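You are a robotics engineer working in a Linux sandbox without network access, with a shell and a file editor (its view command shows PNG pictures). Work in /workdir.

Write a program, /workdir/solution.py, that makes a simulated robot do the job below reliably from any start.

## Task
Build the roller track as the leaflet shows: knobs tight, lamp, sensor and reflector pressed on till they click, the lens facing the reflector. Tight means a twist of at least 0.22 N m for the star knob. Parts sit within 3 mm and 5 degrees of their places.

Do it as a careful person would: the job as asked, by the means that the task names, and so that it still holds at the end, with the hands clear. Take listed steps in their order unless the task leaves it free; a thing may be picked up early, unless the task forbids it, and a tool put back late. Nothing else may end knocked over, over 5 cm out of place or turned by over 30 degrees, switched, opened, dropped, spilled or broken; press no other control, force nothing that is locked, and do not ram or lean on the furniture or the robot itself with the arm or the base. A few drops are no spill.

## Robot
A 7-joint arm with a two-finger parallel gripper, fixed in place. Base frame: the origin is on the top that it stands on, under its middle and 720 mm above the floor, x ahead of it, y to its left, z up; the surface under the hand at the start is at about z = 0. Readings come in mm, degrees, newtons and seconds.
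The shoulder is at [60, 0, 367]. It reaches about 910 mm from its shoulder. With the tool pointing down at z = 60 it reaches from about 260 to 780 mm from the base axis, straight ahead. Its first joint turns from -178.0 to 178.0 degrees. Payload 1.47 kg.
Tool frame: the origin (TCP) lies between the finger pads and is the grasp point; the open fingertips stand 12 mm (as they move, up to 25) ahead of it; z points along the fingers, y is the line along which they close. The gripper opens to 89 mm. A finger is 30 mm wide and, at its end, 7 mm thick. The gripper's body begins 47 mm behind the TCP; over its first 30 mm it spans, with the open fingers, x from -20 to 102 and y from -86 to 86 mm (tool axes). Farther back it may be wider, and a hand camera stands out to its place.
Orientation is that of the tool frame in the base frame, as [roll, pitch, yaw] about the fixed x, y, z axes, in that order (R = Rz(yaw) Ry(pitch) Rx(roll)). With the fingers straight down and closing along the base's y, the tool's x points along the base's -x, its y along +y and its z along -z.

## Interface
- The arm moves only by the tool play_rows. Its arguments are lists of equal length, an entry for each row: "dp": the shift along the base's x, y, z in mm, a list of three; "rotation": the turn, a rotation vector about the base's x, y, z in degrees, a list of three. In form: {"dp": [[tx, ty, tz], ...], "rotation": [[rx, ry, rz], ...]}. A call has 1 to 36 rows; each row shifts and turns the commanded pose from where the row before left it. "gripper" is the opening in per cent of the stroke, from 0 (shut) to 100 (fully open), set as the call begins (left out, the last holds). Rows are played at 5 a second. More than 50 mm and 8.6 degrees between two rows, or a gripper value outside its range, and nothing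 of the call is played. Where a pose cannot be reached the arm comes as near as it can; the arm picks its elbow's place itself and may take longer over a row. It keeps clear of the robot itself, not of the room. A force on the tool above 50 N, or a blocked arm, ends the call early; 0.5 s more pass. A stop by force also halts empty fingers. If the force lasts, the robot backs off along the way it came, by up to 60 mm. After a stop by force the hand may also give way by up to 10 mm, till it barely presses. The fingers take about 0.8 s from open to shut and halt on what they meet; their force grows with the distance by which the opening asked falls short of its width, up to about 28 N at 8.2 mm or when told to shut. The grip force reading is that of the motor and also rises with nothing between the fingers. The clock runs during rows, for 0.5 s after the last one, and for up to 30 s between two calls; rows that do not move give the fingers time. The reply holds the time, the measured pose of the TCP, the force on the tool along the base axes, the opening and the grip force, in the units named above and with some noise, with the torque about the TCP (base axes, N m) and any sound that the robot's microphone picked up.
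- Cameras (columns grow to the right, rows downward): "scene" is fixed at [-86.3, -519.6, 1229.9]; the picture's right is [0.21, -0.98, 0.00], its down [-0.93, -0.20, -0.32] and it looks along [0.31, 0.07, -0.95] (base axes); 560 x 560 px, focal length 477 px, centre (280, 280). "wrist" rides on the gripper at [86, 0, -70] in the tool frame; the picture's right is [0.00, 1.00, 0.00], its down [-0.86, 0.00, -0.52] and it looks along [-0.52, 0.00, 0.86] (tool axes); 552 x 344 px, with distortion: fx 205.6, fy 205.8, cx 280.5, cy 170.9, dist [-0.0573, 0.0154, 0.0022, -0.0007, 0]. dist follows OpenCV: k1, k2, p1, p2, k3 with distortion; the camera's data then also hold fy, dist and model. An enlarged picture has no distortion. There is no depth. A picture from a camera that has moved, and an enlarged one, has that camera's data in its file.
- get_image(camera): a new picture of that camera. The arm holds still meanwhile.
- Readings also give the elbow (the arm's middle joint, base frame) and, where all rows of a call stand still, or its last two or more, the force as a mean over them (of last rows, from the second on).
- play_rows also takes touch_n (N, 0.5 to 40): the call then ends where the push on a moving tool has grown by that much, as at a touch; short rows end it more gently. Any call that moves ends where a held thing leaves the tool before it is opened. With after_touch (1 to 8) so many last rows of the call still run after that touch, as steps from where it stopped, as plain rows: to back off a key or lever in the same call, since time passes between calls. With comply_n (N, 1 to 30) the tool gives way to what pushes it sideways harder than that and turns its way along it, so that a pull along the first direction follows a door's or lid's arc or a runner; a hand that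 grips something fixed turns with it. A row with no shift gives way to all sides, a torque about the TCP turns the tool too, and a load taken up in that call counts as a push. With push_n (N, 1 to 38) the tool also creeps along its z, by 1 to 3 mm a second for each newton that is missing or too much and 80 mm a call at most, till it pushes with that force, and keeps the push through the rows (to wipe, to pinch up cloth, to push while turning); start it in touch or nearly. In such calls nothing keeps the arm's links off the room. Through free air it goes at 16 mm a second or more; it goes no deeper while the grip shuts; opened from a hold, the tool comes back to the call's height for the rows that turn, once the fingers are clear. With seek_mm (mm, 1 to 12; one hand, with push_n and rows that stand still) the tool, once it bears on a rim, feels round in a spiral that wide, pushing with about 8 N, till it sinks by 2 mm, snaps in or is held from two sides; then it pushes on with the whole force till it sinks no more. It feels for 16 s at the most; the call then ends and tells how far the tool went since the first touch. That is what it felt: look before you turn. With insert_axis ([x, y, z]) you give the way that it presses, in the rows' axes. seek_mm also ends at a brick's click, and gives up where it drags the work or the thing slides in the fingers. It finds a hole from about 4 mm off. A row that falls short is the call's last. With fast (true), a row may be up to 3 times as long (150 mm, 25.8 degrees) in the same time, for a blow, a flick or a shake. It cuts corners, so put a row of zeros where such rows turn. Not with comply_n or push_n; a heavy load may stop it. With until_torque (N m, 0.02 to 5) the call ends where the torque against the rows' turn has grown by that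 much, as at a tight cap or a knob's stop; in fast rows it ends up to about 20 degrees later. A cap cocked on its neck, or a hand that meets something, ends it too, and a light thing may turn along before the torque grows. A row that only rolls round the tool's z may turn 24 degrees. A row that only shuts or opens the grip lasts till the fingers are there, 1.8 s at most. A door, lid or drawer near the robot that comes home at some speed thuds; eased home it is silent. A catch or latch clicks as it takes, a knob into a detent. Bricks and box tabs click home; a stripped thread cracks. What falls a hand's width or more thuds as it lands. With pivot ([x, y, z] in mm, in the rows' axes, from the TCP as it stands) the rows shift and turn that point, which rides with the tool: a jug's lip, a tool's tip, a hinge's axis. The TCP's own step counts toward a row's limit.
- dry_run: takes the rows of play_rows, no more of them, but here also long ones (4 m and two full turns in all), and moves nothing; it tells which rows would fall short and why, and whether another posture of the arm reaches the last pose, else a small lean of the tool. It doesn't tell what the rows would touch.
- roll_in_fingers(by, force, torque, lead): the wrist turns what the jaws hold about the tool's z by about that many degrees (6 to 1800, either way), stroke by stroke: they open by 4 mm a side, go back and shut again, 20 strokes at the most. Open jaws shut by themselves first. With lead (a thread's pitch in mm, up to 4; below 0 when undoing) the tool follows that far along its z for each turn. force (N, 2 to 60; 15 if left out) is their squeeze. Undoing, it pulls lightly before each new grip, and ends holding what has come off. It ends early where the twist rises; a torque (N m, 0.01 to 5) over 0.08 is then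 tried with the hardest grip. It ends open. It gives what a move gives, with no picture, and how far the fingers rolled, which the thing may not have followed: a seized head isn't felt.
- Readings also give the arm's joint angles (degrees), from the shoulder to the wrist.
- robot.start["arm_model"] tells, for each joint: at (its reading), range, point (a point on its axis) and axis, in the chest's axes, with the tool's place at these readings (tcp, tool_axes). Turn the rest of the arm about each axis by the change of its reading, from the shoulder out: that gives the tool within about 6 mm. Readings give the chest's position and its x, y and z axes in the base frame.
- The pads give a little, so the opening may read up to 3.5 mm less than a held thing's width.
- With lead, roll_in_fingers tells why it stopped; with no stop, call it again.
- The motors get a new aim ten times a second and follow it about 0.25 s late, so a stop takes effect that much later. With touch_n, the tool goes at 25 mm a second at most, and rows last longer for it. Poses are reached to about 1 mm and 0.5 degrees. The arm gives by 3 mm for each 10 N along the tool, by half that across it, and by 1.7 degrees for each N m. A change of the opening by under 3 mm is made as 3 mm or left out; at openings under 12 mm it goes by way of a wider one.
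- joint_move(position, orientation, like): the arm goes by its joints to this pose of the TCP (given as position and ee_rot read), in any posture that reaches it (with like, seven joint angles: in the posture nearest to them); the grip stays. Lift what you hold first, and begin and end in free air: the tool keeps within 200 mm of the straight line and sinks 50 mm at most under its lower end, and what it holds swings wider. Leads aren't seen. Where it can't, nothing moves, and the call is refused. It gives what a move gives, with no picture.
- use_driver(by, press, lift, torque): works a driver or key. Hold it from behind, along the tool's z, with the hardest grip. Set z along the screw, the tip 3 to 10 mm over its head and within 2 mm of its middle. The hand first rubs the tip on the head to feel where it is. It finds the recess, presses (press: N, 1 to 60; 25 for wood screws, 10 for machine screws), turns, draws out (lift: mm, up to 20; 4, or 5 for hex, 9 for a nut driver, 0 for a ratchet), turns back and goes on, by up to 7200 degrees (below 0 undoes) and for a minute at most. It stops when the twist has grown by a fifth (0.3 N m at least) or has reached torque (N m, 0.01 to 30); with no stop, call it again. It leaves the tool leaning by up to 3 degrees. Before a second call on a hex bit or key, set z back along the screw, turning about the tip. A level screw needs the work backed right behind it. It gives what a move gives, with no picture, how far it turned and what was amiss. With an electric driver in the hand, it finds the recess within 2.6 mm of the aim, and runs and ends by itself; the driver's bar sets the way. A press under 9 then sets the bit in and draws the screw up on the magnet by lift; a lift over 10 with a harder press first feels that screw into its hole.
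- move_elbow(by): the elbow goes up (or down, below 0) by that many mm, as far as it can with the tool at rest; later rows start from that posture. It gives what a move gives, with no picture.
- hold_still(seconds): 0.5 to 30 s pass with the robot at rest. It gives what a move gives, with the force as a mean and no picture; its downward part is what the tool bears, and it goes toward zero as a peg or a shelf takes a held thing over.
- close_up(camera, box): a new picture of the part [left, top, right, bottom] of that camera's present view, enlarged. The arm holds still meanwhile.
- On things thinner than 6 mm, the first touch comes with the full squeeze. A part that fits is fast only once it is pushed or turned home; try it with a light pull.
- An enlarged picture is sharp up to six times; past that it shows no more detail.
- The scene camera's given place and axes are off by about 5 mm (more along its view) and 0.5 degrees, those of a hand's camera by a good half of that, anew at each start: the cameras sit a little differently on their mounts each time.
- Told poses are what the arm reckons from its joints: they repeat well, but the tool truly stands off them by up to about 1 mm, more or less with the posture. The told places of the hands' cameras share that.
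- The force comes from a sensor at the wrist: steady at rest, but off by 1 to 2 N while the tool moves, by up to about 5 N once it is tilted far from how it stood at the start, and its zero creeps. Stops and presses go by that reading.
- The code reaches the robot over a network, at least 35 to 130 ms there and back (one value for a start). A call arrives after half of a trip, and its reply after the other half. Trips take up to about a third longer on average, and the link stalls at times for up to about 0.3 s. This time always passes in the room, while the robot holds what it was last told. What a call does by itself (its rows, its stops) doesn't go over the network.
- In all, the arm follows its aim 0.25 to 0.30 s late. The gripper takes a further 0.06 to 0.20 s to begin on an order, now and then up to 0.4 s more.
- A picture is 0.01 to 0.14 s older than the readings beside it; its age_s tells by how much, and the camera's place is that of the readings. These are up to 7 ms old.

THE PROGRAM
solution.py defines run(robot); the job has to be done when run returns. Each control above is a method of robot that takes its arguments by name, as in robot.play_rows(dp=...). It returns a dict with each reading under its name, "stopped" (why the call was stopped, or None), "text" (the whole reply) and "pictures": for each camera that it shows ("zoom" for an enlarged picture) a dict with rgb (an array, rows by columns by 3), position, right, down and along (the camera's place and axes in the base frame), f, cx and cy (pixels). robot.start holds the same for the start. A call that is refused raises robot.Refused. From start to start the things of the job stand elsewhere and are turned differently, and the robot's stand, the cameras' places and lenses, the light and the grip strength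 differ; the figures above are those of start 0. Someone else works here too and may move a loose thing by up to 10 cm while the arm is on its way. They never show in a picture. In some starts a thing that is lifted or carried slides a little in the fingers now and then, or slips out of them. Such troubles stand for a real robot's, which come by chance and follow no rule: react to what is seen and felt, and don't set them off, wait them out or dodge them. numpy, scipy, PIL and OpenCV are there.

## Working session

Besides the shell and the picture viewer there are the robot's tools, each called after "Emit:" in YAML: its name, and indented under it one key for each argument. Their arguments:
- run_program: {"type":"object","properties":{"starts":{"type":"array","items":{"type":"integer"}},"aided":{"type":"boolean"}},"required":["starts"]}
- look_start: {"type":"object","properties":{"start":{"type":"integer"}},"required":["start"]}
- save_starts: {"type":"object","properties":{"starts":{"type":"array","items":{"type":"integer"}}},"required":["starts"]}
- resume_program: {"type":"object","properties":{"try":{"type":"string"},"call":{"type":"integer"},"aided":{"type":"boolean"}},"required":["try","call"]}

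Start 0 reads:
t: 0.0
position: [35.0, -427.3, 289.7]
ee_rot: [180.0, 0.0, 180.0]
contact_force: [0.0, 0.0, 0.0]
torque: [0.0, 0.0, 0.0]
grip_width: 89.0
gripper_force: 0.1
joint angles: [-95.3, -5.4, 1.9, 129.4, 0.2, 56.0, 86.5]
elbow: [59.0, -24.9, 664.0]
chest position: [0.2, 0.1, 367.0]
chest axes: [[1.0, -0.0002, 0.0], [0.0002, 1.0, 0.0], [0.0, 0.0, 1.0]]
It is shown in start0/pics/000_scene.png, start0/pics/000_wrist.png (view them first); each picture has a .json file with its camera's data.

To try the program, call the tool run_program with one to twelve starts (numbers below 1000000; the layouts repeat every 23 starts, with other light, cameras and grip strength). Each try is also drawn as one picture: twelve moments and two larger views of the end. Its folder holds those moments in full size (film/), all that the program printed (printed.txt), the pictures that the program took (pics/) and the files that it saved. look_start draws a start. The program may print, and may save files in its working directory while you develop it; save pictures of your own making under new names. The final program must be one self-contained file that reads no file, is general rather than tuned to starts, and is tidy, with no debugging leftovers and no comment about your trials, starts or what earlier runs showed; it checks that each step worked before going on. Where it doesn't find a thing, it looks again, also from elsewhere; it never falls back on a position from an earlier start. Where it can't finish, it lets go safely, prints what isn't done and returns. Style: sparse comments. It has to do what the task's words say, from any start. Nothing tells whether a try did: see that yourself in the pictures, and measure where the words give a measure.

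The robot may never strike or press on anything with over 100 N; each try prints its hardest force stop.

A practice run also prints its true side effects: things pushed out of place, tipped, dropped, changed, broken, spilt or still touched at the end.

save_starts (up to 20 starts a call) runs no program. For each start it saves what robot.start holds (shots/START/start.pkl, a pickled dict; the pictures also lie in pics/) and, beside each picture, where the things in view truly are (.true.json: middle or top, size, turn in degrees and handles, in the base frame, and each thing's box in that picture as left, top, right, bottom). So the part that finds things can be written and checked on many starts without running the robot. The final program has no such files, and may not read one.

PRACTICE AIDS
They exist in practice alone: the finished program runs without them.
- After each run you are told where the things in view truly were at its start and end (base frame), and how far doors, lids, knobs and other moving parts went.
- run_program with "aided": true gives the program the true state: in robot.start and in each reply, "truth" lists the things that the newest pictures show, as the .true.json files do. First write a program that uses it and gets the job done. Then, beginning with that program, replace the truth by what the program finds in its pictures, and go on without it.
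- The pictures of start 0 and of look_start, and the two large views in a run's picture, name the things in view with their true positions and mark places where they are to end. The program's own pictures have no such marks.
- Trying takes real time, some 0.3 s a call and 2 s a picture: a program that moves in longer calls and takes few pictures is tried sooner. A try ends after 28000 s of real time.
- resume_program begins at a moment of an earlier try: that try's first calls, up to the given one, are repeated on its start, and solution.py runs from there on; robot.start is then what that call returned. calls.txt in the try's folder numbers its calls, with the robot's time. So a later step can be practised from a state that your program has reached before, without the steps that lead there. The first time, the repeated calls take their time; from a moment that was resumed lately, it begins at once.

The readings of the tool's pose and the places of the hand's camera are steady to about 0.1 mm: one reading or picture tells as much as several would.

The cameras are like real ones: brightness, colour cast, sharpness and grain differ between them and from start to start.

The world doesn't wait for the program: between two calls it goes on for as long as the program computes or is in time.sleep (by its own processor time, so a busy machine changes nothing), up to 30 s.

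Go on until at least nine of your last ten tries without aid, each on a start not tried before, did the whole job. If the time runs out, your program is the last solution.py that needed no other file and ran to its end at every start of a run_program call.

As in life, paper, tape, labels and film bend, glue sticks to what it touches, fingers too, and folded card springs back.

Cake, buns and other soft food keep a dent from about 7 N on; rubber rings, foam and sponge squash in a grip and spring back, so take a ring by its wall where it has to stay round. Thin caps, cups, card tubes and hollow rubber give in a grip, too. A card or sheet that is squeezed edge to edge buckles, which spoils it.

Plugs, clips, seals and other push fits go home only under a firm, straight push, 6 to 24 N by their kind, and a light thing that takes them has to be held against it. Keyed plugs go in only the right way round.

```bash
cd /workdir; ls -laR . | head -50; cat start0/pics/*.json; nproc; free -g; python3 -c "import numpy, scipy, cv2, PIL, sys; print(sys.version, numpy.__version__, scipy.__version__, cv2.__version__, PIL.__version__)"
```

```text
.:
total 16
drwxr-xr-x  4 agent agent 4096 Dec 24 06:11 .
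drwxr-xr-x 22 root  root  4096 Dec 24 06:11 ..
drwxr-xr-x  2 agent agent 4096 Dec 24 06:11 pics
drwxr-xr-x  3 agent agent 4096 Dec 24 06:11 start0

./pics:
total 8
drwxr-xr-x 2 agent agent 4096 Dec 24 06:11 .
drwxr-xr-x 4 agent agent 4096 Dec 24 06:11 ..

./start0:
total 12
drwxr-xr-x 3 agent agent 4096 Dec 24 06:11 .
drwxr-xr-x 4 agent agent 4096 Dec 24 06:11 ..
drwxr-xr-x 2 agent agent 4096 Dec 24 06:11 pics

./start0/pics:
total 644
drwxr-xr-x 2 agent agent   4096 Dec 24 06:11 .
drwxr-xr-x 3 agent agent   4096 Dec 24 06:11 ..
-rw-r--r-- 1 agent agent    196 Jan  1  1970 000_scene.json
-rw-r--r-- 1 agent agent 388521 Jan  1  1970 000_scene.png
-rw-r--r-- 1 agent agent    273 Jan  1  1970 000_wrist.json
-rw-r--r-- 1 agent agent 252190 Jan  1  1970 000_wrist.png
{"position": [-86.3, -519.6, 1229.9], "right": [0.2063, -0.9785, 0.0], "down": [-0.9267, -0.1954, -0.3209], "along": [0.314, 0.0662, -0.9471], "f": 477.1, "cx": 280.0, "cy": 280.0, "age_s": 0.015}{"position": [-50.9, -427.1, 359.9], "right": [0.0014, 1.0, 0.0002], "down": [0.8562, -0.0013, 0.5167], "along": [0.5167, -0.0005, -0.8562], "f": 205.6, "cx": 280.5, "cy": 170.9, "fy": 205.8, "dist": [-0.0573, 0.0154, 0.0022, -0.0007, 0], "model": "radial", "age_s": 0.042}2
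               total        used        free      shared  buff/cache   available
Mem:               3           0           3           0           0           3
Swap:              0           0           0
3.13.15 (main, Aug  5 2026, 12:25:43) [GCC 15.3.0] 2.3.5 1.16.1 4.12.0 12.3.0
```

View /workdir/start0/pics/000_scene.png

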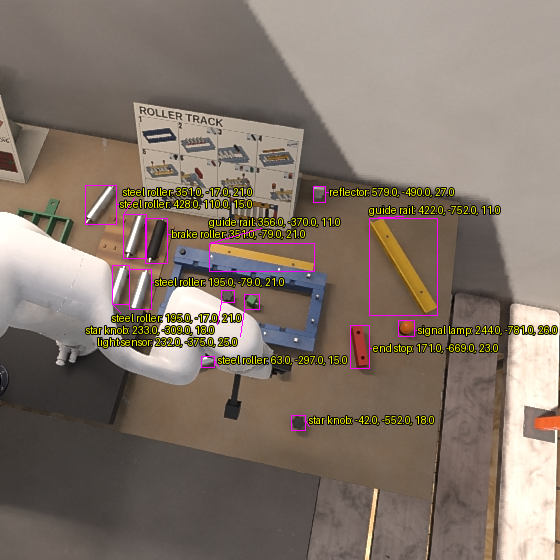

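View /workdir/start0/pics/000_wrist.png

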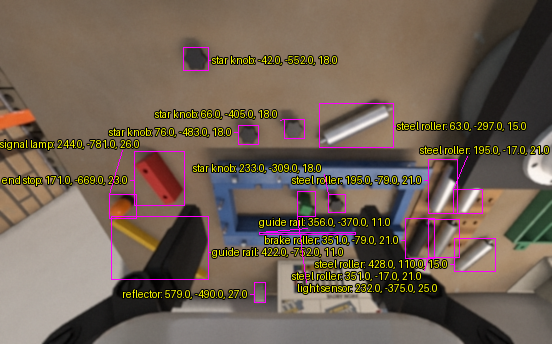

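Emit:
save_starts:
  starts: [0,1,2,3,4,5,6,7,8,9,10,11]

```text
shots/0: start.pkl, pics/000_scene.true.json, pics/000_wrist.true.json
shots/1: start.pkl, pics/000_scene.true.json, pics/000_wrist.true.json
shots/2: start.pkl, pics/000_scene.true.json, pics/000_wrist.true.json
shots/3: start.pkl, pics/000_scene.true.json, pics/000_wrist.true.json
shots/4: start.pkl, pics/000_scene.true.json, pics/000_wrist.true.json
shots/5: start.pkl, pics/000_scene.true.json, pics/000_wrist.true.json
shots/6: start.pkl, pics/000_scene.true.json, pics/000_wrist.true.json
shots/7: start.pkl, pics/000_scene.true.json, pics/000_wrist.true.json
shots/8: start.pkl, pics/000_scene.true.json, pics/000_wrist.true.json
shots/9: start.pkl, pics/000_scene.true.json, pics/000_wrist.true.json
shots/10: start.pkl, pics/000_scene.true.json, pics/000_wrist.true.json
shots/11: start.pkl, pics/000_scene.true.json, pics/000_wrist.true.json
```

```bash
cd /workdir; cat > solution.py <<'EOF'
import numpy as np
from PIL import Image
def run(robot):
    s = robot.start
    for k, v in s.items():
        if k != 'pictures':
            print(k, v)
    for b in ([130,90,310,240],[130,95,230,175],[215,105,315,185],[130,150,230,230],[210,160,310,240],[160,230,340,380],[70,170,200,320],[330,200,460,380]):
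        r = robot.close_up(camera='scene', box=b)
        print(r['text'])
        print({k: (v if k!='rgb' else v.shape) for k,v in r['pictures']['zoom'].items()})
EOF
```

```text
(no output)
```

Emit:
run_program:
  starts: [0]
  aided: true

```text
start 0: the program ran to its end; ended at 1 s after 8 calls; force stops 0; side effects: none; picture: runs/002_start0/film.png
truly, at the start (base frame, mm): steel roller middle [63.0, -297.0, 15.0], turned 29.0 degrees; steel roller middle [195.0, -17.0, 21.0], turned -90.0 degrees; steel roller middle [195.0, -79.0, 21.0], turned -90.0 degrees; steel roller middle [428.0, 110.0, 15.0], turned 74.0 degrees; steel roller middle [351.0, -17.0, 21.0], turned -90.0 degrees; brake roller middle [351.0, -79.0, 21.0], turned -90.0 degrees; guide rail middle [356.0, -370.0, 11.0], turned -90.0 degrees; guide rail middle [422.0, -752.0, 11.0], turned -142.0 degrees; end stop middle [171.0, -669.0, 23.0], turned -72.0 degrees; star knob middle [233.0, -309.0, 18.0], turned -79.0 degrees; star knob middle [-42.0, -552.0, 18.0], turned 148.0 degrees; star knob middle [66.0, -405.0, 18.0], turned -145.0 degrees; star knob middle [76.0, -483.0, 18.0], turned 144.0 degrees; light sensor middle [232.0, -375.0, 25.0], turned -17.0 degrees; reflector middle [579.0, -490.0, 27.0], turned 94.0 degrees; signal lamp middle [244.0, -781.0, 26.0], turned -93.0 degrees
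truly, at the end (base frame, mm): steel roller middle [63.0, -297.0, 15.0], turned 29.0 degrees; steel roller middle [195.0, -17.0, 21.0], turned -90.0 degrees; steel roller middle [195.0, -79.0, 21.0], turned -90.0 degrees; steel roller middle [428.0, 110.0, 15.0], turned 74.0 degrees; steel roller middle [351.0, -17.0, 21.0], turned -90.0 degrees; brake roller middle [351.0, -79.0, 21.0], turned -90.0 degrees; guide rail middle [356.0, -370.0, 11.0], turned -90.0 degrees; guide rail middle [422.0, -752.0, 11.0], turned -142.0 degrees; end stop middle [171.0, -669.0, 23.0], turned -72.0 degrees; star knob middle [233.0, -309.0, 18.0], turned -79.0 degrees; star knob middle [-42.0, -552.0, 18.0], turned 148.0 degrees; star knob middle [66.0, -405.0, 18.0], turned -145.0 degrees; star knob middle [76.0, -483.0, 18.0], turned 144.0 degrees; light sensor middle [232.0, -375.0, 25.0], turned -17.0 degrees; reflector middle [579.0, -490.0, 27.0], turned 94.0 degrees; signal lamp middle [244.0, -781.0, 26.0], turned -93.0 degrees
axes': [[-1.0, 0.0005, 0.0001], [0.0005, 1.0, 0.0], [-0.0001, 0.0, -1.0]]}
3.11 times; it has an f, cx and cy of its own
{'position': array([ -86.3, -519.6, 1229.9]), 'right': array([ 0.2063, -0.9785,  0.    ]), 'down': array([-0.9267, -0.1954, -0.3209]), 'along': array([ 0.314 ,  0.0662, -0.9471]), 'f': 1484.4, 'cx': 466.7, 'cy': 637.8, 'age_s': 0.028, 'rgb': (560, 560, 3)}
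5.60 times; it has an f, cx and cy of its own
{'position': array([ -86.3, -519.6, 1229.9]), 'right': array([ 0.2063, -0.9785,  0.    ]), 'down': array([-0.9267, -0.1954, -0.3209]), 'along': array([ 0.314 ,  0.0662, -0.9471]), 'f': 2671.9, 'cx': 840.0, 'cy': 1092.0, 'age_s': 0.047, 'rgb': (560, 560, 3)}
5.60 times; it has an f, cx and cy of its own
{'position': array([ -86.3, -519.6, 1229.9]), 'right': array([ 0.2063, -0.9785,  0.    ]), 'down': array([-0.9267, -0.1954, -0.3209]), 'along': array([ 0.314 ,  0.0662, -0.9471]), 'f': 2671.9, 'cx': 364.0, 'cy': 1036.0, 'age_s': 0.02, 'rgb': (560, 560, 3)}
5.60 times; it has an f, cx and cy of its own
{'position': array([ -86.3, -519.6, 1229.9]), 'right': array([ 0.2063, -0.9785,  0.    ]), 'down': array([-0.9267, -0.1954, -0.3209]), 'along': array([ 0.314 ,  0.0662, -0.9471]), 'f': 2671.9, 'cx': 840.0, 'cy': 784.0, 'age_s': 0.026, 'rgb': (560, 560, 3)}
5.60 times; it has an f, cx and cy of its own
{'position': array([ -86.3, -519.6, 1229.9]), 'right': array([ 0.2063, -0.9785,  0.    ]), 'down': array([-0.9267, -0.1954, -0.3209]), 'along': array([ 0.314 ,  0.0662, -0.9471]), 'f': 2671.9, 'cx': 392.0, 'cy': 728.0, 'age_s': 0.042, 'rgb': (560, 560, 3)}
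3.11 times; it has an f, cx and cy of its own
{'position': array([ -86.3, -519.6, 1229.9]), 'right': array([ 0.2063, -0.9785,  0.    ]), 'down': array([-0.9267, -0.1954, -0.3209]), 'along': array([ 0.314 ,  0.0662, -0.9471]), 'f': 1484.4, 'cx': 373.3, 'cy': 202.2, 'age_s': 0.035, 'rgb': (560, 560, 3)}
3.73 times; it has an f, cx and cy of its own
{'position': array([ -86.3, -519.6, 1229.9]), 'right': array([ 0.2063, -0.9785,  0.    ]), 'down': array([-0.9267, -0.1954, -0.3209]), 'along': array([ 0.314 ,  0.0662, -0.9471]), 'f': 1781.2, 'cx': 821.3, 'cy': 410.7, 'age_s': 0.031, 'rgb': (560, 560, 3)}
3.11 times; it has an f, cx and cy of its own
{'position': array([ -86.3, -519.6, 1229.9]), 'right': array([ 0.2063, -0.9785,  0.    ]), 'down': array([-0.9267, -0.1954, -0.3209]), 'along': array([ 0.314 ,  0.0662, -0.9471]), 'f': 1484.4, 'cx': -77.8, 'cy': 248.9, 'age_s': 0.047, 'rgb': (560, 560, 3)}
```

```bash
cd /workdir; ls -R runs/002_start0; head -c 5000 runs/002_start0/printed.txt; cat shots/0/pics/000_scene.true.json | head -c 6000
```

```text
runs/002_start0:
calls.txt
film
film.png
pics
printed.txt
solution.py

runs/002_start0/film:
00_0s.png
01_0s.png
02_0s.png
03_0s.png
04_0s.png
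05_0s.png
06_1s.png
07_1s.png
08_1s.png
09_1s.png
10_1s.png
11_1s.png

runs/002_start0/pics:
000_scene.json
000_scene.png
000_wrist.json
000_wrist.png
001_zoom.json
001_zoom.png
002_zoom.json
002_zoom.png
003_zoom.json
003_zoom.png
004_zoom.json
004_zoom.png
005_zoom.json
005_zoom.png
006_zoom.json
006_zoom.png
007_zoom.json
007_zoom.png
008_zoom.json
008_zoom.png
stopped None
text t: 0.0
position: [35.0, -427.3, 289.7]
ee_rot: [180.0, 0.0, 180.0]
contact_force: [0.0, 0.0, 0.0]
torque: [0.0, 0.0, 0.0]
grip_width: 89.0
gripper_force: 0.1
joint angles: [-95.3, -5.4, 1.9, 129.4, 0.2, 56.0, 86.5]
elbow: [59.0, -24.9, 664.0]
chest position: [0.2, 0.1, 367.0]
chest axes: [[1.0, -0.0002, 0.0], [0.0002, 1.0, 0.0], [0.0, 0.0, 1.0]]
t 0.0
position [35.0, -427.3, 289.7]
ee_rot [180.0, 0.0, 180.0]
contact_force [0.0, 0.0, 0.0]
torque [0.0, 0.0, 0.0]
grip_width 89.0
gripper_force 0.1
joint angles [-95.3, -5.4, 1.9, 129.4, 0.2, 56.0, 86.5]
elbow [59.0, -24.9, 664.0]
chest position [0.2, 0.1, 367.0]
chest axes [[1.0, -0.0002, 0.0], [0.0002, 1.0, 0.0], [0.0, 0.0, 1.0]]
truth [{'name': 'steel roller', 'centre': [63.0, -297.0, 15.0], 'size': [30.0, 134.0, 30.0], 'yaw': 29.0, 'tilt': 0, 'foot_top_z': [0.0, 30.0]}, {'name': 'steel roller', 'centre': [195.0, -17.0, 21.0], 'size': [30.0, 134.0, 30.0], 'yaw': -90.0, 'tilt': 0, 'foot_top_z': [6.0, 36.0]}, {'name': 'steel roller', 'centre': [195.0, -79.0, 21.0], 'size': [30.0, 134.0, 30.0], 'yaw': -90.0, 'tilt': 0, 'foot_top_z': [6.0, 36.0]}, {'name': 'steel roller', 'centre': [428.0, 110.0, 15.0], 'size': [30.0, 134.0, 30.0], 'yaw': 74.0, 'tilt': 0, 'foot_top_z': [0.0, 30.0]}, {'name': 'steel roller', 'centre': [351.0, -17.0, 21.0], 'size': [30.0, 134.0, 30.0], 'yaw': -90.0, 'tilt': 0, 'foot_top_z': [6.0, 36.0]}, {'name': 'brake roller', 'centre':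 [351.0, -79.0, 21.0], 'size': [30.0, 134.0, 30.0], 'yaw': -90.0, 'tilt': 0, 'foot_top_z': [6.0, 36.0]}, {'name': 'guide rail', 'centre': [356.0, -370.0, 11.0], 'size': [290.0, 44.0, 22.0], 'yaw': -90.0, 'tilt': 0, 'foot_top_z': [0.0, 22.0]}, {'name': 'guide rail', 'centre': [422.0, -752.0, 11.0], 'size': [290.0, 44.0, 22.0], 'yaw': -142.0, 'tilt': 0, 'foot_top_z': [0.0, 22.0]}, {'name': 'end stop', 'centre': [171.0, -669.0, 23.0], 'size': [24.0, 100.0, 45.0], 'yaw': -72.0, 'tilt': 0, 'foot_top_z': [0.0, 45.0]}, {'name': 'star knob', 'centre': [233.0, -309.0, 18.0], 'size': [34.0, 30.0, 35.0], 'yaw': -79.0, 'tilt': 0, 'foot_top_z': [0.0, 35.0]}, {'name': 'star knob', 'centre': [-42.0, -552.0, 18.0], 'size': [34.0, 30.0, 35.0], 'yaw': 148.0, 'tilt': 0, 'foot_top_z': [0.0, 35.0]}, {'name': 'star knob', 'centre': [66.0, -405.0, 18.0], 'size': [34.0, 30.0, 35.0], 'yaw': -145.0, 'tilt': 0, 'foot_top_z': [0.0, 35.0]}, {'name': 'star knob', 'centre': [76.0, -483.0, 18.0], 'size': [34.0, 30.0, 35.0], 'yaw': 144.0, 'tilt': 0, 'foot_top_z': [0.0, 35.0]}, {'name': 'light sensor', 'centre': [232.0, -375.0, 25.0], 'size': [22.0, 37.0, 50.0], 'yaw': -17.0, 'tilt': 0, 'foot_top_z': [0.0, 50.0]}, {'name': 'reflector', 'centre': [579.0, -490.0, 27.0], 'size': [30.0, 22.0, 54.0], 'yaw': 94.0, 'tilt': 0, 'foot_top_z': [0.0, 54.0]}, {'name': 'signal lamp', 'centre': [244.0, -781.0, 26.0], 'size': [32.0, 32.0, 51.0], 'yaw': -93.0, 'tilt': 0, 'foot_top_z': [0.0, 51.0]}]
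arm_model {'at': [-95.32, -5.44, 1.93, 129.39, 0.22, 56.04, 86.51], 'range': [[-175.0, 175.0], [-116.0, 118.0], [-175.0, 175.0], [-3.0, 181.0], [-175.0, 175.0], [-95.0, 178.0], [-175.0, 175.0]], 'point': [[60.0, 0.0, 0.0], [60.0, 0.0, 0.0], [62.6, 27.6, 291.7], [59.5, -24.5, 296.7], [39.7, -351.3, 169.6], [39.7, -351.3, 169.6], [35.0, -427.2, 72.6]], 'axis': [[0.0, 0.0, 1.0], [0.9957, -0.0928, 0.0], [0.0088, 0.0943, 0.9955], [0.9982, -0.0593, -0.0032], [-0.0509, -0.8279, -0.5586], [0.9981, -0.0614, -0.0001], [-0.0001, 0.0, -1.0]], 'slides': [False, False, False, False, False, False, False], 'tcp': [35.0, -427.2, -77.1], 'tool_axes': [[-1.0, 0.0005, 0.0001], [0.0005, 1.0, 0.0], [-0.0001, 0.0, -1.0]]}
3.11 times; it has an f, cx and cy of its own
{'position': array([ -86.3, -519.6, 1229.9]), 'right': array([ 0.2063, -0.9785,  0.    ]), 'down': array([-0.9267, -0.1954, -0.3209]), 'along': array([ 0.314 ,  0.0662, -0.9471]), 'f': 1484.4, 'cx': 466.7, 'cy': 637.8, 'age_s': 0.028, 'rgb': (560, 560, 3)}
5.60 times; it has an f, cx and cy of its own
{'position': array([ -86.3, -519.6, 1229.9]), 'right': array([ 0.2063, -0.9785,  0.    ]), 'down': array([-0.9267, -0.1954, -0.3209]), 'along': array([ 0.314 ,  0.0662, -0.9471]), 'f': 2671.9, 'cx': 840.0, 'cy': 1092.0, 'age_s': 0.047, 'rgb': (560, 560, 3)}
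5.60 times; it has an f, cx and cy of its own
{'position': array([ -86.3, -519.6, 1229.9]), 'right': array([ 0.2063, -0.9785,  0.    ]), 'down': array([-0.9267, -0.1954, -0.3209]), 'along': array([ 0.314 ,  0.0662, -0.9471]), 'f': 2671.9, 'cx': 364.0, 'cy': 1036.0, 'age_s': 0.02, 'rgb': (560, 560, 3)}
5.60 times; it has an f, cx and cy of its own
{'position': array([ -86.3, -519.6, 1229.9]), 'right': array([ 0.2063, -0.9785,  0.    ]), 'down': array([-0.9267, -0.1954, -0.3209]), 'along': array([ 0.314 ,  0.0662, -0.9471]), 'f': 2671.9, 'cx': 840.0, 'cy': 784.0, 'age_s': 0.026, 'rgb': (560, 560, 3)}
5.60 times; it has an f, cx and cy of its own
{'position': array([ -86.3, -519.6, 1229.9]), 'right': array([ 0.2063, -0.9785,  0.    ]), 'down': array([-0.9267, -0.1954{"time_s": 0.0, "things": [{"name": "steel roller", "centre": [63.0, -297.0, 15.0], "size": [30.0, 134.0, 30.0], "yaw": 29.0, "tilt": 0, "foot_top_z": [0.0, 30.0], "box": [201, 356, 214, 367]}, {"name": "steel roller", "centre": [195.0, -17.0, 21.0], "size": [30.0, 134.0, 30.0], "yaw": -90.0, "tilt": 0, "foot_top_z": [6.0, 36.0], "box": [112, 265, 129, 304]}, {"name": "steel roller", "centre": [195.0, -79.0, 21.0], "size": [30.0, 134.0, 30.0], "yaw": -90.0, "tilt": 0, "foot_top_z": [6.0, 36.0], "box": [129, 269, 151, 309]}, {"name": "steel roller", "centre": [428.0, 110.0, 15.0], "size": [30.0, 134.0, 30.0], "yaw": 74.0, "tilt": 0, "foot_top_z": [0.0, 30.0], "box": [85, 185, 116, 224]}, {"name": "steel roller", "centre": [351.0, -17.0, 21.0], "size": [30.0, 134.0, 30.0], "yaw": -90.0, "tilt": 0, "foot_top_z": [6.0, 36.0], "box": [123, 214, 146, 258]}, {"name": "brake roller", "centre": [351.0, -79.0, 21.0], "size": [30.0, 134.0, 30.0], "yaw": -90.0, "tilt": 0, "foot_top_z": [6.0, 36.0], "box": [145, 218, 167, 263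]}, {"name": "guide rail", "centre": [356.0, -370.0, 11.0], "size": [290.0, 44.0, 22.0], "yaw": -90.0, "tilt": 0, "foot_top_z": [0.0, 22.0], "box": [209, 243, 314, 271]}, {"name": "guide rail", "centre": [422.0, -752.0, 11.0], "size": [290.0, 44.0, 22.0], "yaw": -142.0, "tilt": 0, "foot_top_z": [0.0, 22.0], "box": [369, 218, 437, 315]}, {"name": "end stop", "centre": [171.0, -669.0, 23.0], "size": [24.0, 100.0, 45.0], "yaw": -72.0, "tilt": 0, "foot_top_z": [0.0, 45.0], "box": [350, 325, 369, 368]}, {"name": "star knob", "centre": [233.0, -309.0, 18.0], "size": [34.0, 30.0, 35.0], "yaw": -79.0, "tilt": 0, "foot_top_z": [0.0, 35.0], "box": [221, 290, 234, 302]}, {"name": "star knob", "centre": [-42.0, -552.0, 18.0], "size": [34.0, 30.0, 35.0], "yaw": 148.0, "tilt": 0, "foot_top_z": [0.0, 35.0], "box": [291, 415, 305, 430]}, {"name": "star knob", "centre": [66.0, -405.0, 18.0], "size": [34.0, 30.0, 35.0], "yaw": -145.0, "tilt": 0, "foot_top_z": [0.0, 35.0]}, {"name": "star knob", "centre": [76.0, -483.0, 18.0], "size": [34.0, 30.0, 35.0], "yaw": 144.0, "tilt": 0, "foot_top_z": [0.0, 35.0]}, {"name": "light sensor", "centre": [232.0, -375.0, 25.0], "size": [22.0, 37.0, 50.0], "yaw": -17.0, "tilt": 0, "foot_top_z": [0.0, 50.0], "box": [244, 294, 259, 309]}, {"name": "reflector", "centre": [579.0, -490.0, 27.0], "size": [30.0, 22.0, 54.0], "yaw": 94.0, "tilt": 0, "foot_top_z": [0.0, 54.0], "box": [313, 186, 325, 202]}, {"name": "signal lamp", "centre": [244.0, -781.0, 26.0], "size": [32.0, 32.0, 51.0], "yaw": -93.0, "tilt": 0, "foot_top_z": [0.0, 51.0], "box": [398, 320, 414, 336]}]}
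```

View /workdir/runs/002_start0/pics/001_zoom.png

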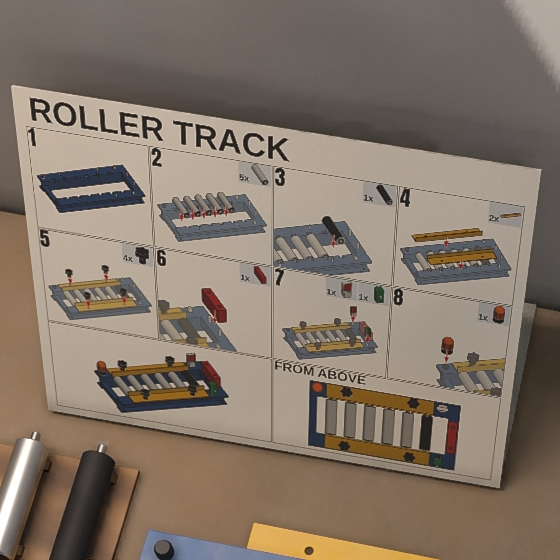

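```bash
cd /workdir; mkdir -p tmp; cat > mont.py <<'EOF'
import sys
from PIL import Image
def mont(files, out, cols=2, scale=1.0):
    ims=[Image.open(f).convert('RGB') for f in files]
    ims=[i.resize((int(i.width*scale),int(i.height*scale)),Image.LANCZOS) for i in ims]
    w=max(i.width for i in ims); h=max(i.height for i in ims)
    rows=(len(ims)+cols-1)//cols
    M=Image.new('RGB',(w*cols,h*rows))
    for k,i in enumerate(ims): M.paste(i,((k%cols)*w,(k//cols)*h))
    M.save(out)
if __name__=='__main__':
    mont(sys.argv[4:], sys.argv[1], int(sys.argv[2]), float(sys.argv[3]))
EOF
python3 mont.py tmp/a.png 2 1.4 runs/002_start0/pics/00[2-5]_zoom.png; python3 mont.py tmp/b.png 3 1 runs/002_start0/pics/00[6-8]_zoom.png
```

```text
(no output)
```

View /workdir/tmp/a.png

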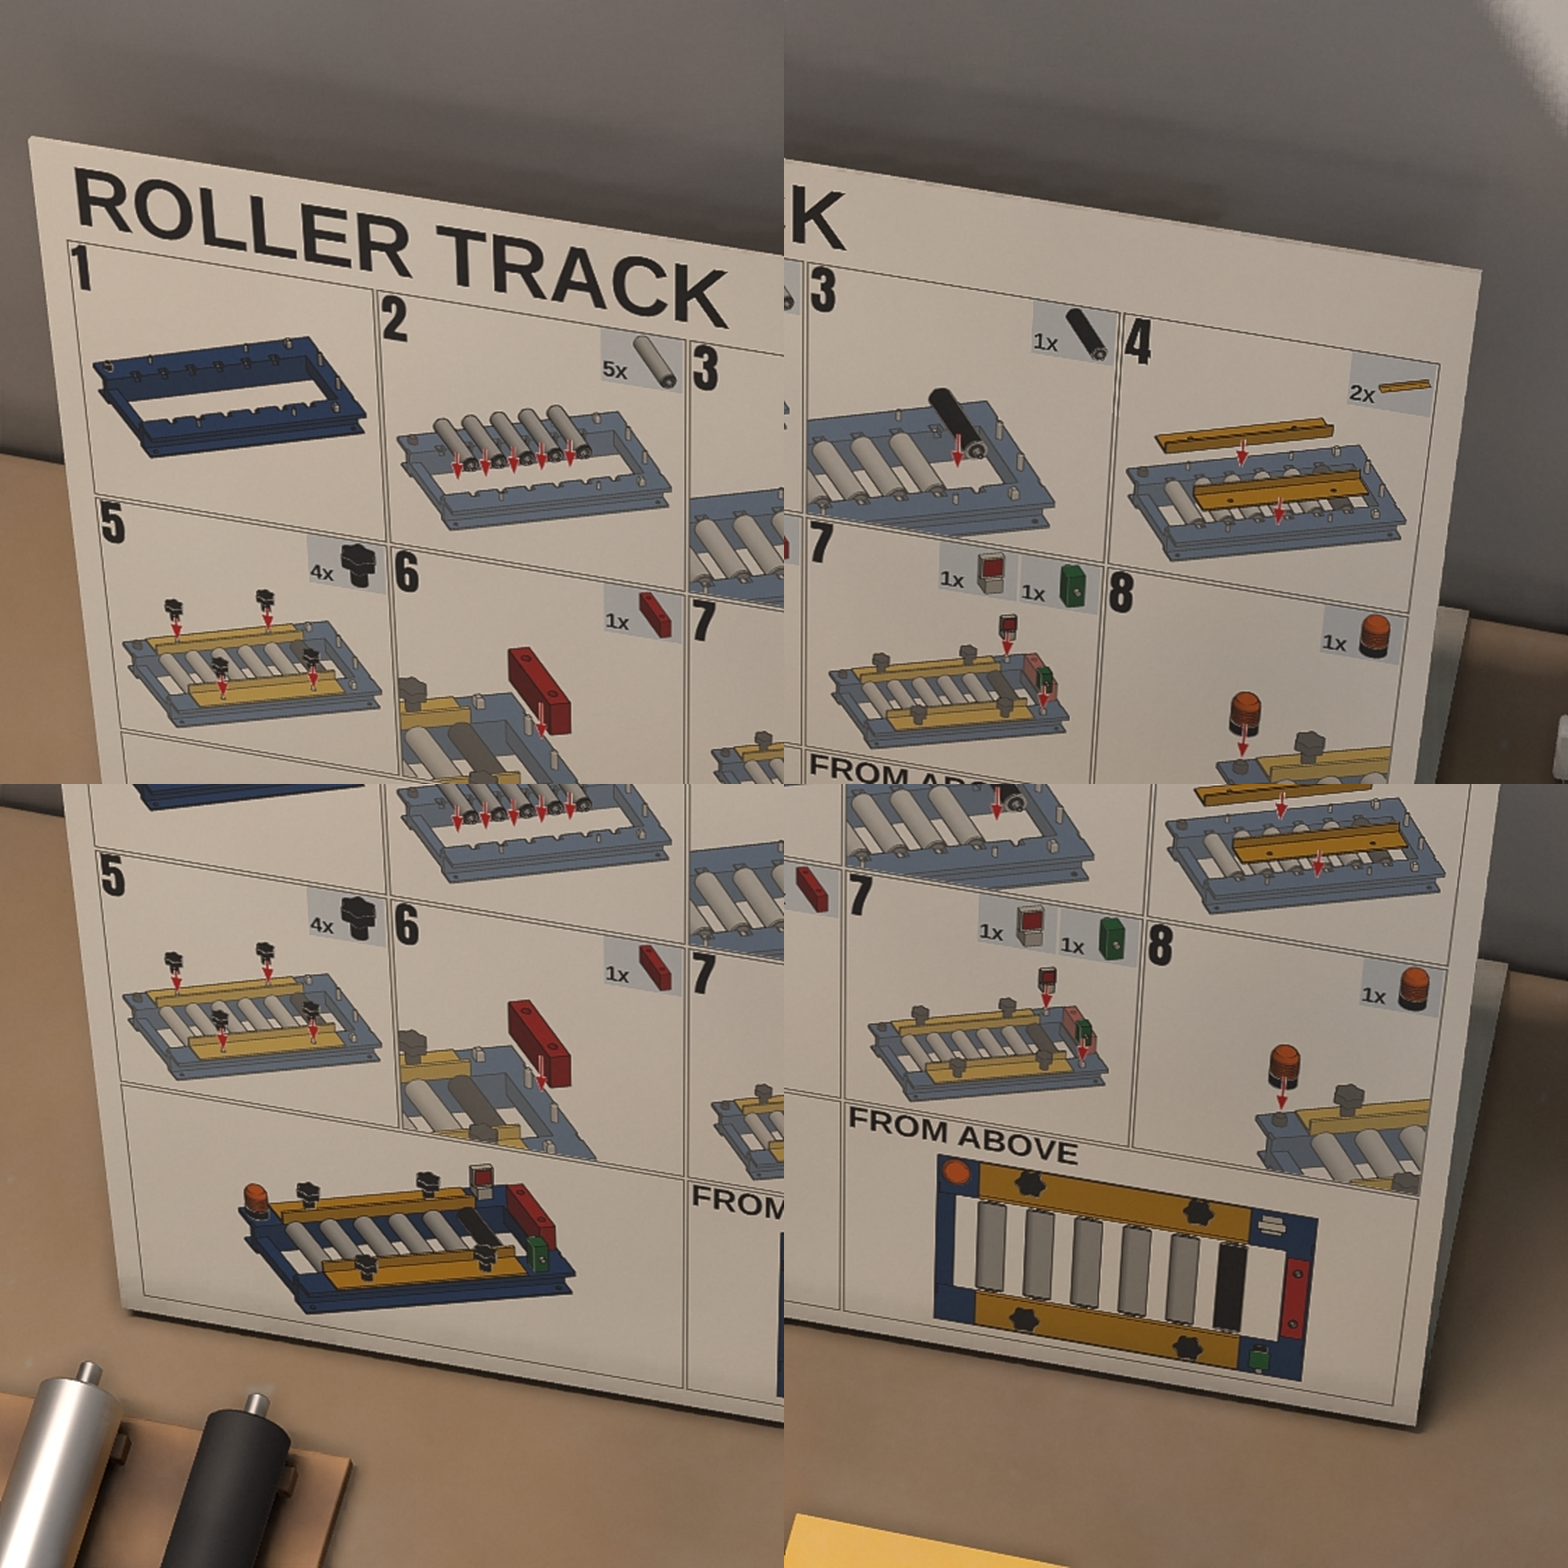

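View /workdir/tmp/b.png

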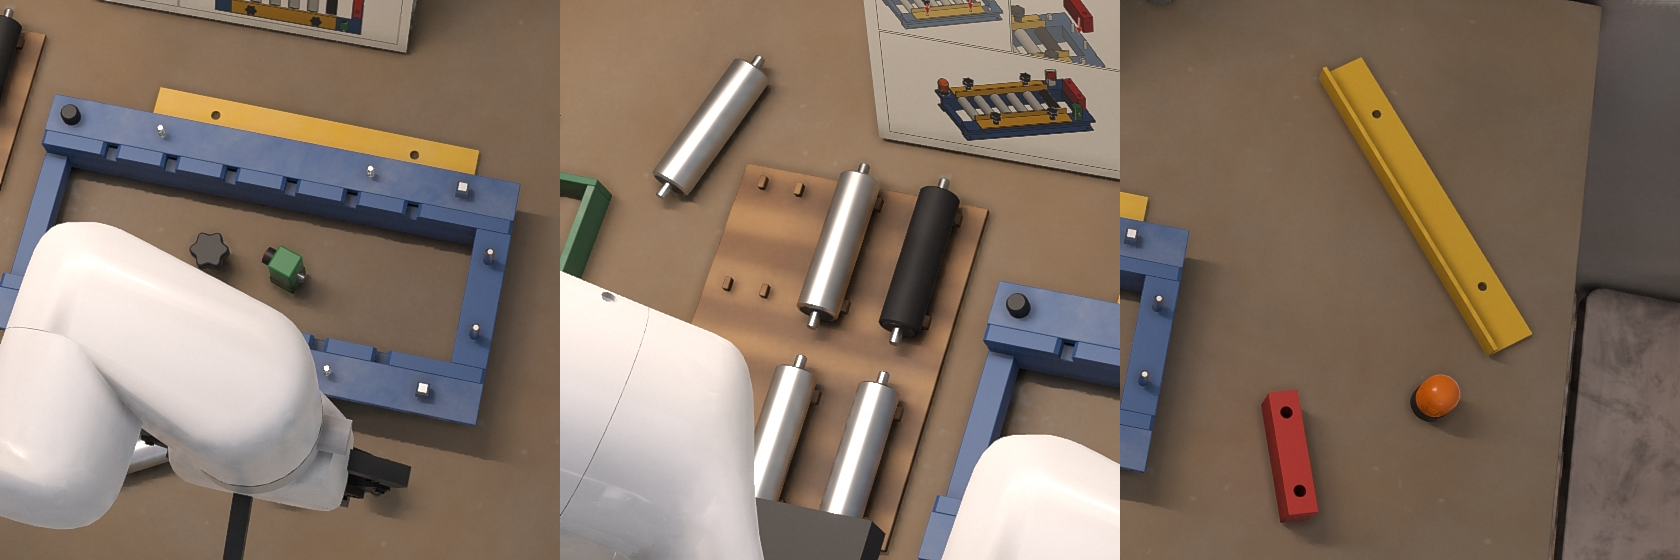

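```bash
cd /workdir; ls shots/1 shots/1/pics; python3 mont.py tmp/a.png 3 1 shots/{0,1,2,3,4,5}/pics/000_scene.png;  python3 mont.py tmp/b.png 3 1 shots/{6,7,8,9,10,11}/pics/000_scene.png; python3 - <<'EOF'
import pickle, json
for i in range(12):
    s=pickle.load(open(f'shots/{i}/start.pkl','rb'))
    print(i, s['position'], s['ee_rot'], s['joint angles'], s['chest position'])
    for c in s['pictures']:
        p=s['pictures'][c]
        print('   ',c,{k:(v.tolist() if hasattr(v,'tolist') else v) for k,v in p.items() if k!='rgb'}, p['rgb'].shape)
EOF
```

```text
shots/1:
pics
start.pkl

shots/1/pics:
000_scene.json
000_scene.png
000_scene.true.json
000_wrist.json
000_wrist.png
000_wrist.true.json
0 [35.0, -427.3, 289.7] [180.0, 0.0, 180.0] [-95.3, -5.4, 1.9, 129.4, 0.2, 56.0, 86.5] [0.2, 0.1, 367.0]
    scene {'position': [-86.3, -519.6, 1229.9], 'right': [0.2063, -0.9785, 0.0], 'down': [-0.9267, -0.1954, -0.3209], 'along': [0.314, 0.0662, -0.9471], 'f': 477.1, 'cx': 280.0, 'cy': 280.0, 'age_s': 0.015} (560, 560, 3)
    wrist {'position': [-50.9, -427.1, 359.9], 'right': [0.0014, 1.0, 0.0002], 'down': [0.8562, -0.0013, 0.5167], 'along': [0.5167, -0.0005, -0.8562], 'f': 205.6, 'cx': 280.5, 'cy': 170.9, 'fy': 205.8, 'dist': [-0.0573, 0.0154, 0.0022, -0.0007, 0.0], 'model': 'radial', 'age_s': 0.042} (344, 552, 3)
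1 [285.3, -398.0, 279.3] [180.0, 0.0, -180.0] [-60.1, 0.7, -0.3, 124.3, 0.0, 54.9, 119.6] [0.3, -0.1, 367.2]
    scene {'position': [-442.2, -1015.8, 578.9], 'right': [0.6872, -0.7265, 0.0], 'down': [-0.3461, -0.3273, -0.8792], 'along': [0.6388, 0.6042, -0.4764], 'f': 489.2, 'cx': 280.0, 'cy': 280.0, 'age_s': 0.073} (560, 560, 3)
    wrist {'position': [199.1, -398.2, 349.4], 'right': [0.0016, 1.0, -0.0012], 'down': [0.8557, -0.0007, 0.5174], 'along': [0.5174, -0.0019, -0.8557], 'f': 205.6, 'cx': 280.5, 'cy': 170.9, 'fy': 205.8, 'dist': [-0.0573, 0.0154, 0.0022, -0.0007, 0.0], 'model': 'radial', 'age_s': 0.068} (344, 552, 3)
2 [241.7, -446.2, 365.8] [180.0, 0.0, -180.0] [-68.6, 1.0, 0.9, 109.3, -0.1, 69.6, 112.2] [0.0, 0.0, 367.0]
    scene {'position': [-119.3, -320.9, 1533.5], 'right': [-0.0171, -0.9999, 0.0], 'down': [-0.9791, 0.0167, -0.2029], 'along': [0.2029, -0.0035, -0.9792], 'f': 596.0, 'cx': 280.0, 'cy': 280.0, 'age_s': 0.032} (560, 560, 3)
    wrist {'position': [156.0, -446.4, 436.1], 'right': [-0.0005, 1.0, -0.0014], 'down': [0.8558, 0.0011, 0.5173], 'along': [0.5173, -0.0009, -0.8558], 'f': 205.6, 'cx': 280.5, 'cy': 170.9, 'fy': 205.8, 'dist': [-0.0573, 0.0154, 0.0022, -0.0007, 0.0], 'model': 'radial', 'age_s': 0.044} (344, 552, 3)
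3 [411.9, 60.4, 355.7] [-180.0, 0.0, -180.0] [82.9, -48.8, -55.1, 131.8, -38.4, 83.1, -135.0] [0.1, -0.0, 367.1]
    scene {'position': [-78.9, -1049.5, 716.3], 'right': [0.8981, -0.4398, 0.0], 'down': [-0.2684, -0.5482, -0.7921], 'along': [0.3484, 0.7114, -0.6104], 'f': 518.8, 'cx': 280.0, 'cy': 280.0, 'age_s': 0.038} (560, 560, 3)
    wrist {'position': [325.4, 60.3, 425.4], 'right': [0.0009, 1.0, -0.0004], 'down': [0.855, -0.0007, 0.5186], 'along': [0.5186, -0.0007, -0.855], 'f': 205.6, 'cx': 280.5, 'cy': 170.9, 'fy': 205.8, 'dist': [-0.0573, 0.0154, 0.0022, -0.0007, 0.0], 'model': 'radial', 'age_s': 0.045} (344, 552, 3)
4 [113.3, -345.3, 352.9] [-180.0, 0.0, -179.9] [-88.1, -24.6, 6.0, 136.3, 2.7, 68.2, 96.2] [-0.1, 0.0, 367.0]
    scene {'position': [4.7, -400.6, 1183.2], 'right': [0.2984, -0.9545, 0.0], 'down': [-0.9297, -0.2906, -0.2264], 'along': [0.216, 0.0675, -0.974], 'f': 526.6, 'cx': 280.0, 'cy': 280.0, 'age_s': 0.052} (560, 560, 3)
    wrist {'position': [26.9, -345.4, 423.0], 'right': [-0.0025, 1.0, -0.0006], 'down': [0.8556, 0.0025, 0.5176], 'along': [0.5176, 0.0008, -0.8556], 'f': 205.6, 'cx': 280.5, 'cy': 170.9, 'fy': 205.8, 'dist': [-0.0573, 0.0154, 0.0022, -0.0007, 0.0], 'model': 'radial', 'age_s': 0.037} (344, 552, 3)
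5 [462.4, 10.3, 294.4] [-179.9, 0.0, -180.0] [72.8, -27.3, -65.1, 132.5, -28.0, 62.8, -156.0] [-0.1, 0.0, 366.9]
    scene {'position': [32.9, -531.1, 1136.0], 'right': [0.4687, -0.8834, 0.0], 'down': [-0.847, -0.4494, -0.2839], 'along': [0.2508, 0.1331, -0.9589], 'f': 591.6, 'cx': 280.0, 'cy': 280.0, 'age_s': 0.029} (560, 560, 3)
    wrist {'position': [375.8, 10.0, 364.6], 'right': [-0.0004, 1.0, -0.0017], 'down': [0.8561, 0.0013, 0.5167], 'along': [0.5167, -0.0013, -0.8561], 'f': 205.6, 'cx': 280.5, 'cy': 170.9, 'fy': 205.8, 'dist': [-0.0573, 0.0154, 0.0022, -0.0007, 0.0], 'model': 'radial', 'age_s': 0.041} (344, 552, 3)
6 [440.8, 301.9, 292.0] [179.9, 0.0, -180.0] [26.3, 5.2, 12.4, 116.9, -1.2, 58.1, -140.7] [-0.0, -0.1, 367.1]
    scene {'position': [349.1, -442.3, 1185.0], 'right': [0.9046, -0.4262, 0.0], 'down': [-0.4067, -0.8632, -0.2991], 'along': [0.1275, 0.2705, -0.9542], 'f': 529.9, 'cx': 280.0, 'cy': 280.0, 'age_s': 0.119} (560, 560, 3)
    wrist {'position': [354.9, 301.6, 362.5], 'right': [0.0001, 1.0, -0.0002], 'down': [0.8562, -0.0001, 0.5167], 'along': [0.5167, -0.0002, -0.8562], 'f': 205.6, 'cx': 280.5, 'cy': 170.9, 'fy': 205.8, 'dist': [-0.0573, 0.0154, 0.0022, -0.0007, 0.0], 'model': 'radial', 'age_s': 0.122} (344, 552, 3)
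7 [453.6, -181.3, 309.0] [180.0, 0.1, -179.9] [-41.6, -6.0, 16.4, 126.4, 2.0, 59.3, 153.6] [0.1, 0.1, 366.9]
    scene {'position': [-186.3, -934.1, 846.9], 'right': [0.8052, -0.593, 0.0], 'down': [-0.4371, -0.5935, -0.6758], 'along': [0.4008, 0.5442, -0.7371], 'f': 497.5, 'cx': 280.0, 'cy': 280.0, 'age_s': 0.08} (560, 560, 3)
    wrist {'position': [367.1, -181.0, 379.0], 'right': [-0.0011, 1.0, 0.0033], 'down': [0.8553, -0.0007, 0.5182], 'along': [0.5182, 0.0034, -0.8553], 'f': 205.6, 'cx': 280.5, 'cy': 170.9, 'fy': 205.8, 'dist': [-0.0573, 0.0154, 0.0022, -0.0007, 0.0], 'model': 'radial', 'age_s': 0.073} (344, 552, 3)
8 [446.5, -122.2, 366.8] [-180.0, -0.1, 180.0] [-102.8, -46.7, 63.9, 121.5, 40.9, 85.1, 127.4] [0.0, -0.0, 367.1]
    scene {'position': [-29.7, -428.4, 1181.3], 'right': [0.4378, -0.8991, 0.0], 'down': [-0.8792, -0.4282, -0.2089], 'along': [0.1878, 0.0915, -0.9779], 'f': 471.2, 'cx': 280.0, 'cy': 280.0, 'age_s': 0.117} (560, 560, 3)
    wrist {'position': [360.1, -122.2, 437.1], 'right': [0.0002, 1.0, -0.0002], 'down': [0.856, -0.0001, 0.5171], 'along': [0.5171, -0.0003, -0.856], 'f': 205.6, 'cx': 280.5, 'cy': 170.9, 'fy': 205.8, 'dist': [-0.0573, 0.0154, 0.0022, -0.0007, 0.0], 'model': 'radial', 'age_s': 0.043} (344, 552, 3)
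9 [443.1, -134.1, 361.7] [180.0, 0.0, 180.0] [-105.4, -48.1, 64.5, 122.0, 42.4, 85.3, 124.7] [0.0, -0.1, 367.1]
    scene {'position': [-112.1, -485.4, 1227.0], 'right': [0.4513, -0.8924, 0.0], 'down': [-0.8604, -0.4351, -0.2653], 'along': [0.2367, 0.1197, -0.9642], 'f': 487.1, 'cx': 280.0, 'cy': 280.0, 'age_s': 0.079} (560, 560, 3)
    wrist {'position': [357.1, -134.5, 431.7], 'right': [-0.0014, 1.0, 0.0001], 'down': [0.856, 0.0011, 0.5169], 'along': [0.5169, 0.0008, -0.856], 'f': 205.6, 'cx': 280.5, 'cy': 170.9, 'fy': 205.8, 'dist': [-0.0573, 0.0154, 0.0022, -0.0007, 0.0], 'model': 'radial', 'age_s': 0.079} (344, 552, 3)
10 [433.1, -163.4, 372.2] [-180.0, 0.0, -179.9] [-53.6, -15.2, 26.9, 123.5, 7.3, 70.3, 149.9] [-0.1, -0.2, 366.9]
    scene {'position': [188.0, -242.1, 1218.7], 'right': [0.4802, -0.8772, 0.0], 'down': [-0.8669, -0.4746, -0.1526], 'along': [0.1338, 0.0733, -0.9883], 'f': 452.0, 'cx': 280.0, 'cy': 280.0, 'age_s': 0.031} (560, 560, 3)
    wrist {'position': [346.3, -164.2, 442.5], 'right': [-0.0011, 1.0, 0.0018], 'down': [0.8564, 0.0001, 0.5163], 'along': [0.5163, 0.0021, -0.8564], 'f': 205.6, 'cx': 280.5, 'cy': 170.9, 'fy': 205.8, 'dist': [-0.0573, 0.0154, 0.0022, -0.0007, 0.0], 'model': 'radial', 'age_s': 0.035} (344, 552, 3)
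11 [46.1, -397.9, 377.9] [180.0, 0.0, 180.0] [-95.1, -15.4, 2.8, 124.5, 0.8, 70.9, 87.3] [0.2, -0.1, 367.0]
    scene {'position': [-34.6, -540.8, 1209.4], 'right': [0.6175, -0.7866, 0.0], 'down': [-0.753, -0.5911, -0.2891], 'along': [0.2274, 0.1785, -0.9573], 'f': 482.7, 'cx': 280.0, 'cy': 280.0, 'age_s': 0.047} (560, 560, 3)
    wrist {'position': [-39.8, -397.6, 448.1], 'right': [0.002, 1.0, -0.0007], 'down': [0.8548, -0.0014, 0.5189], 'along': [0.5189, -0.0015, -0.8548], 'f': 205.6, 'cx': 280.5, 'cy': 170.9, 'fy': 205.8, 'dist': [-0.0573, 0.0154, 0.0022, -0.0007, 0.0], 'model': 'radial', 'age_s': 0.037} (344, 552, 3)
```

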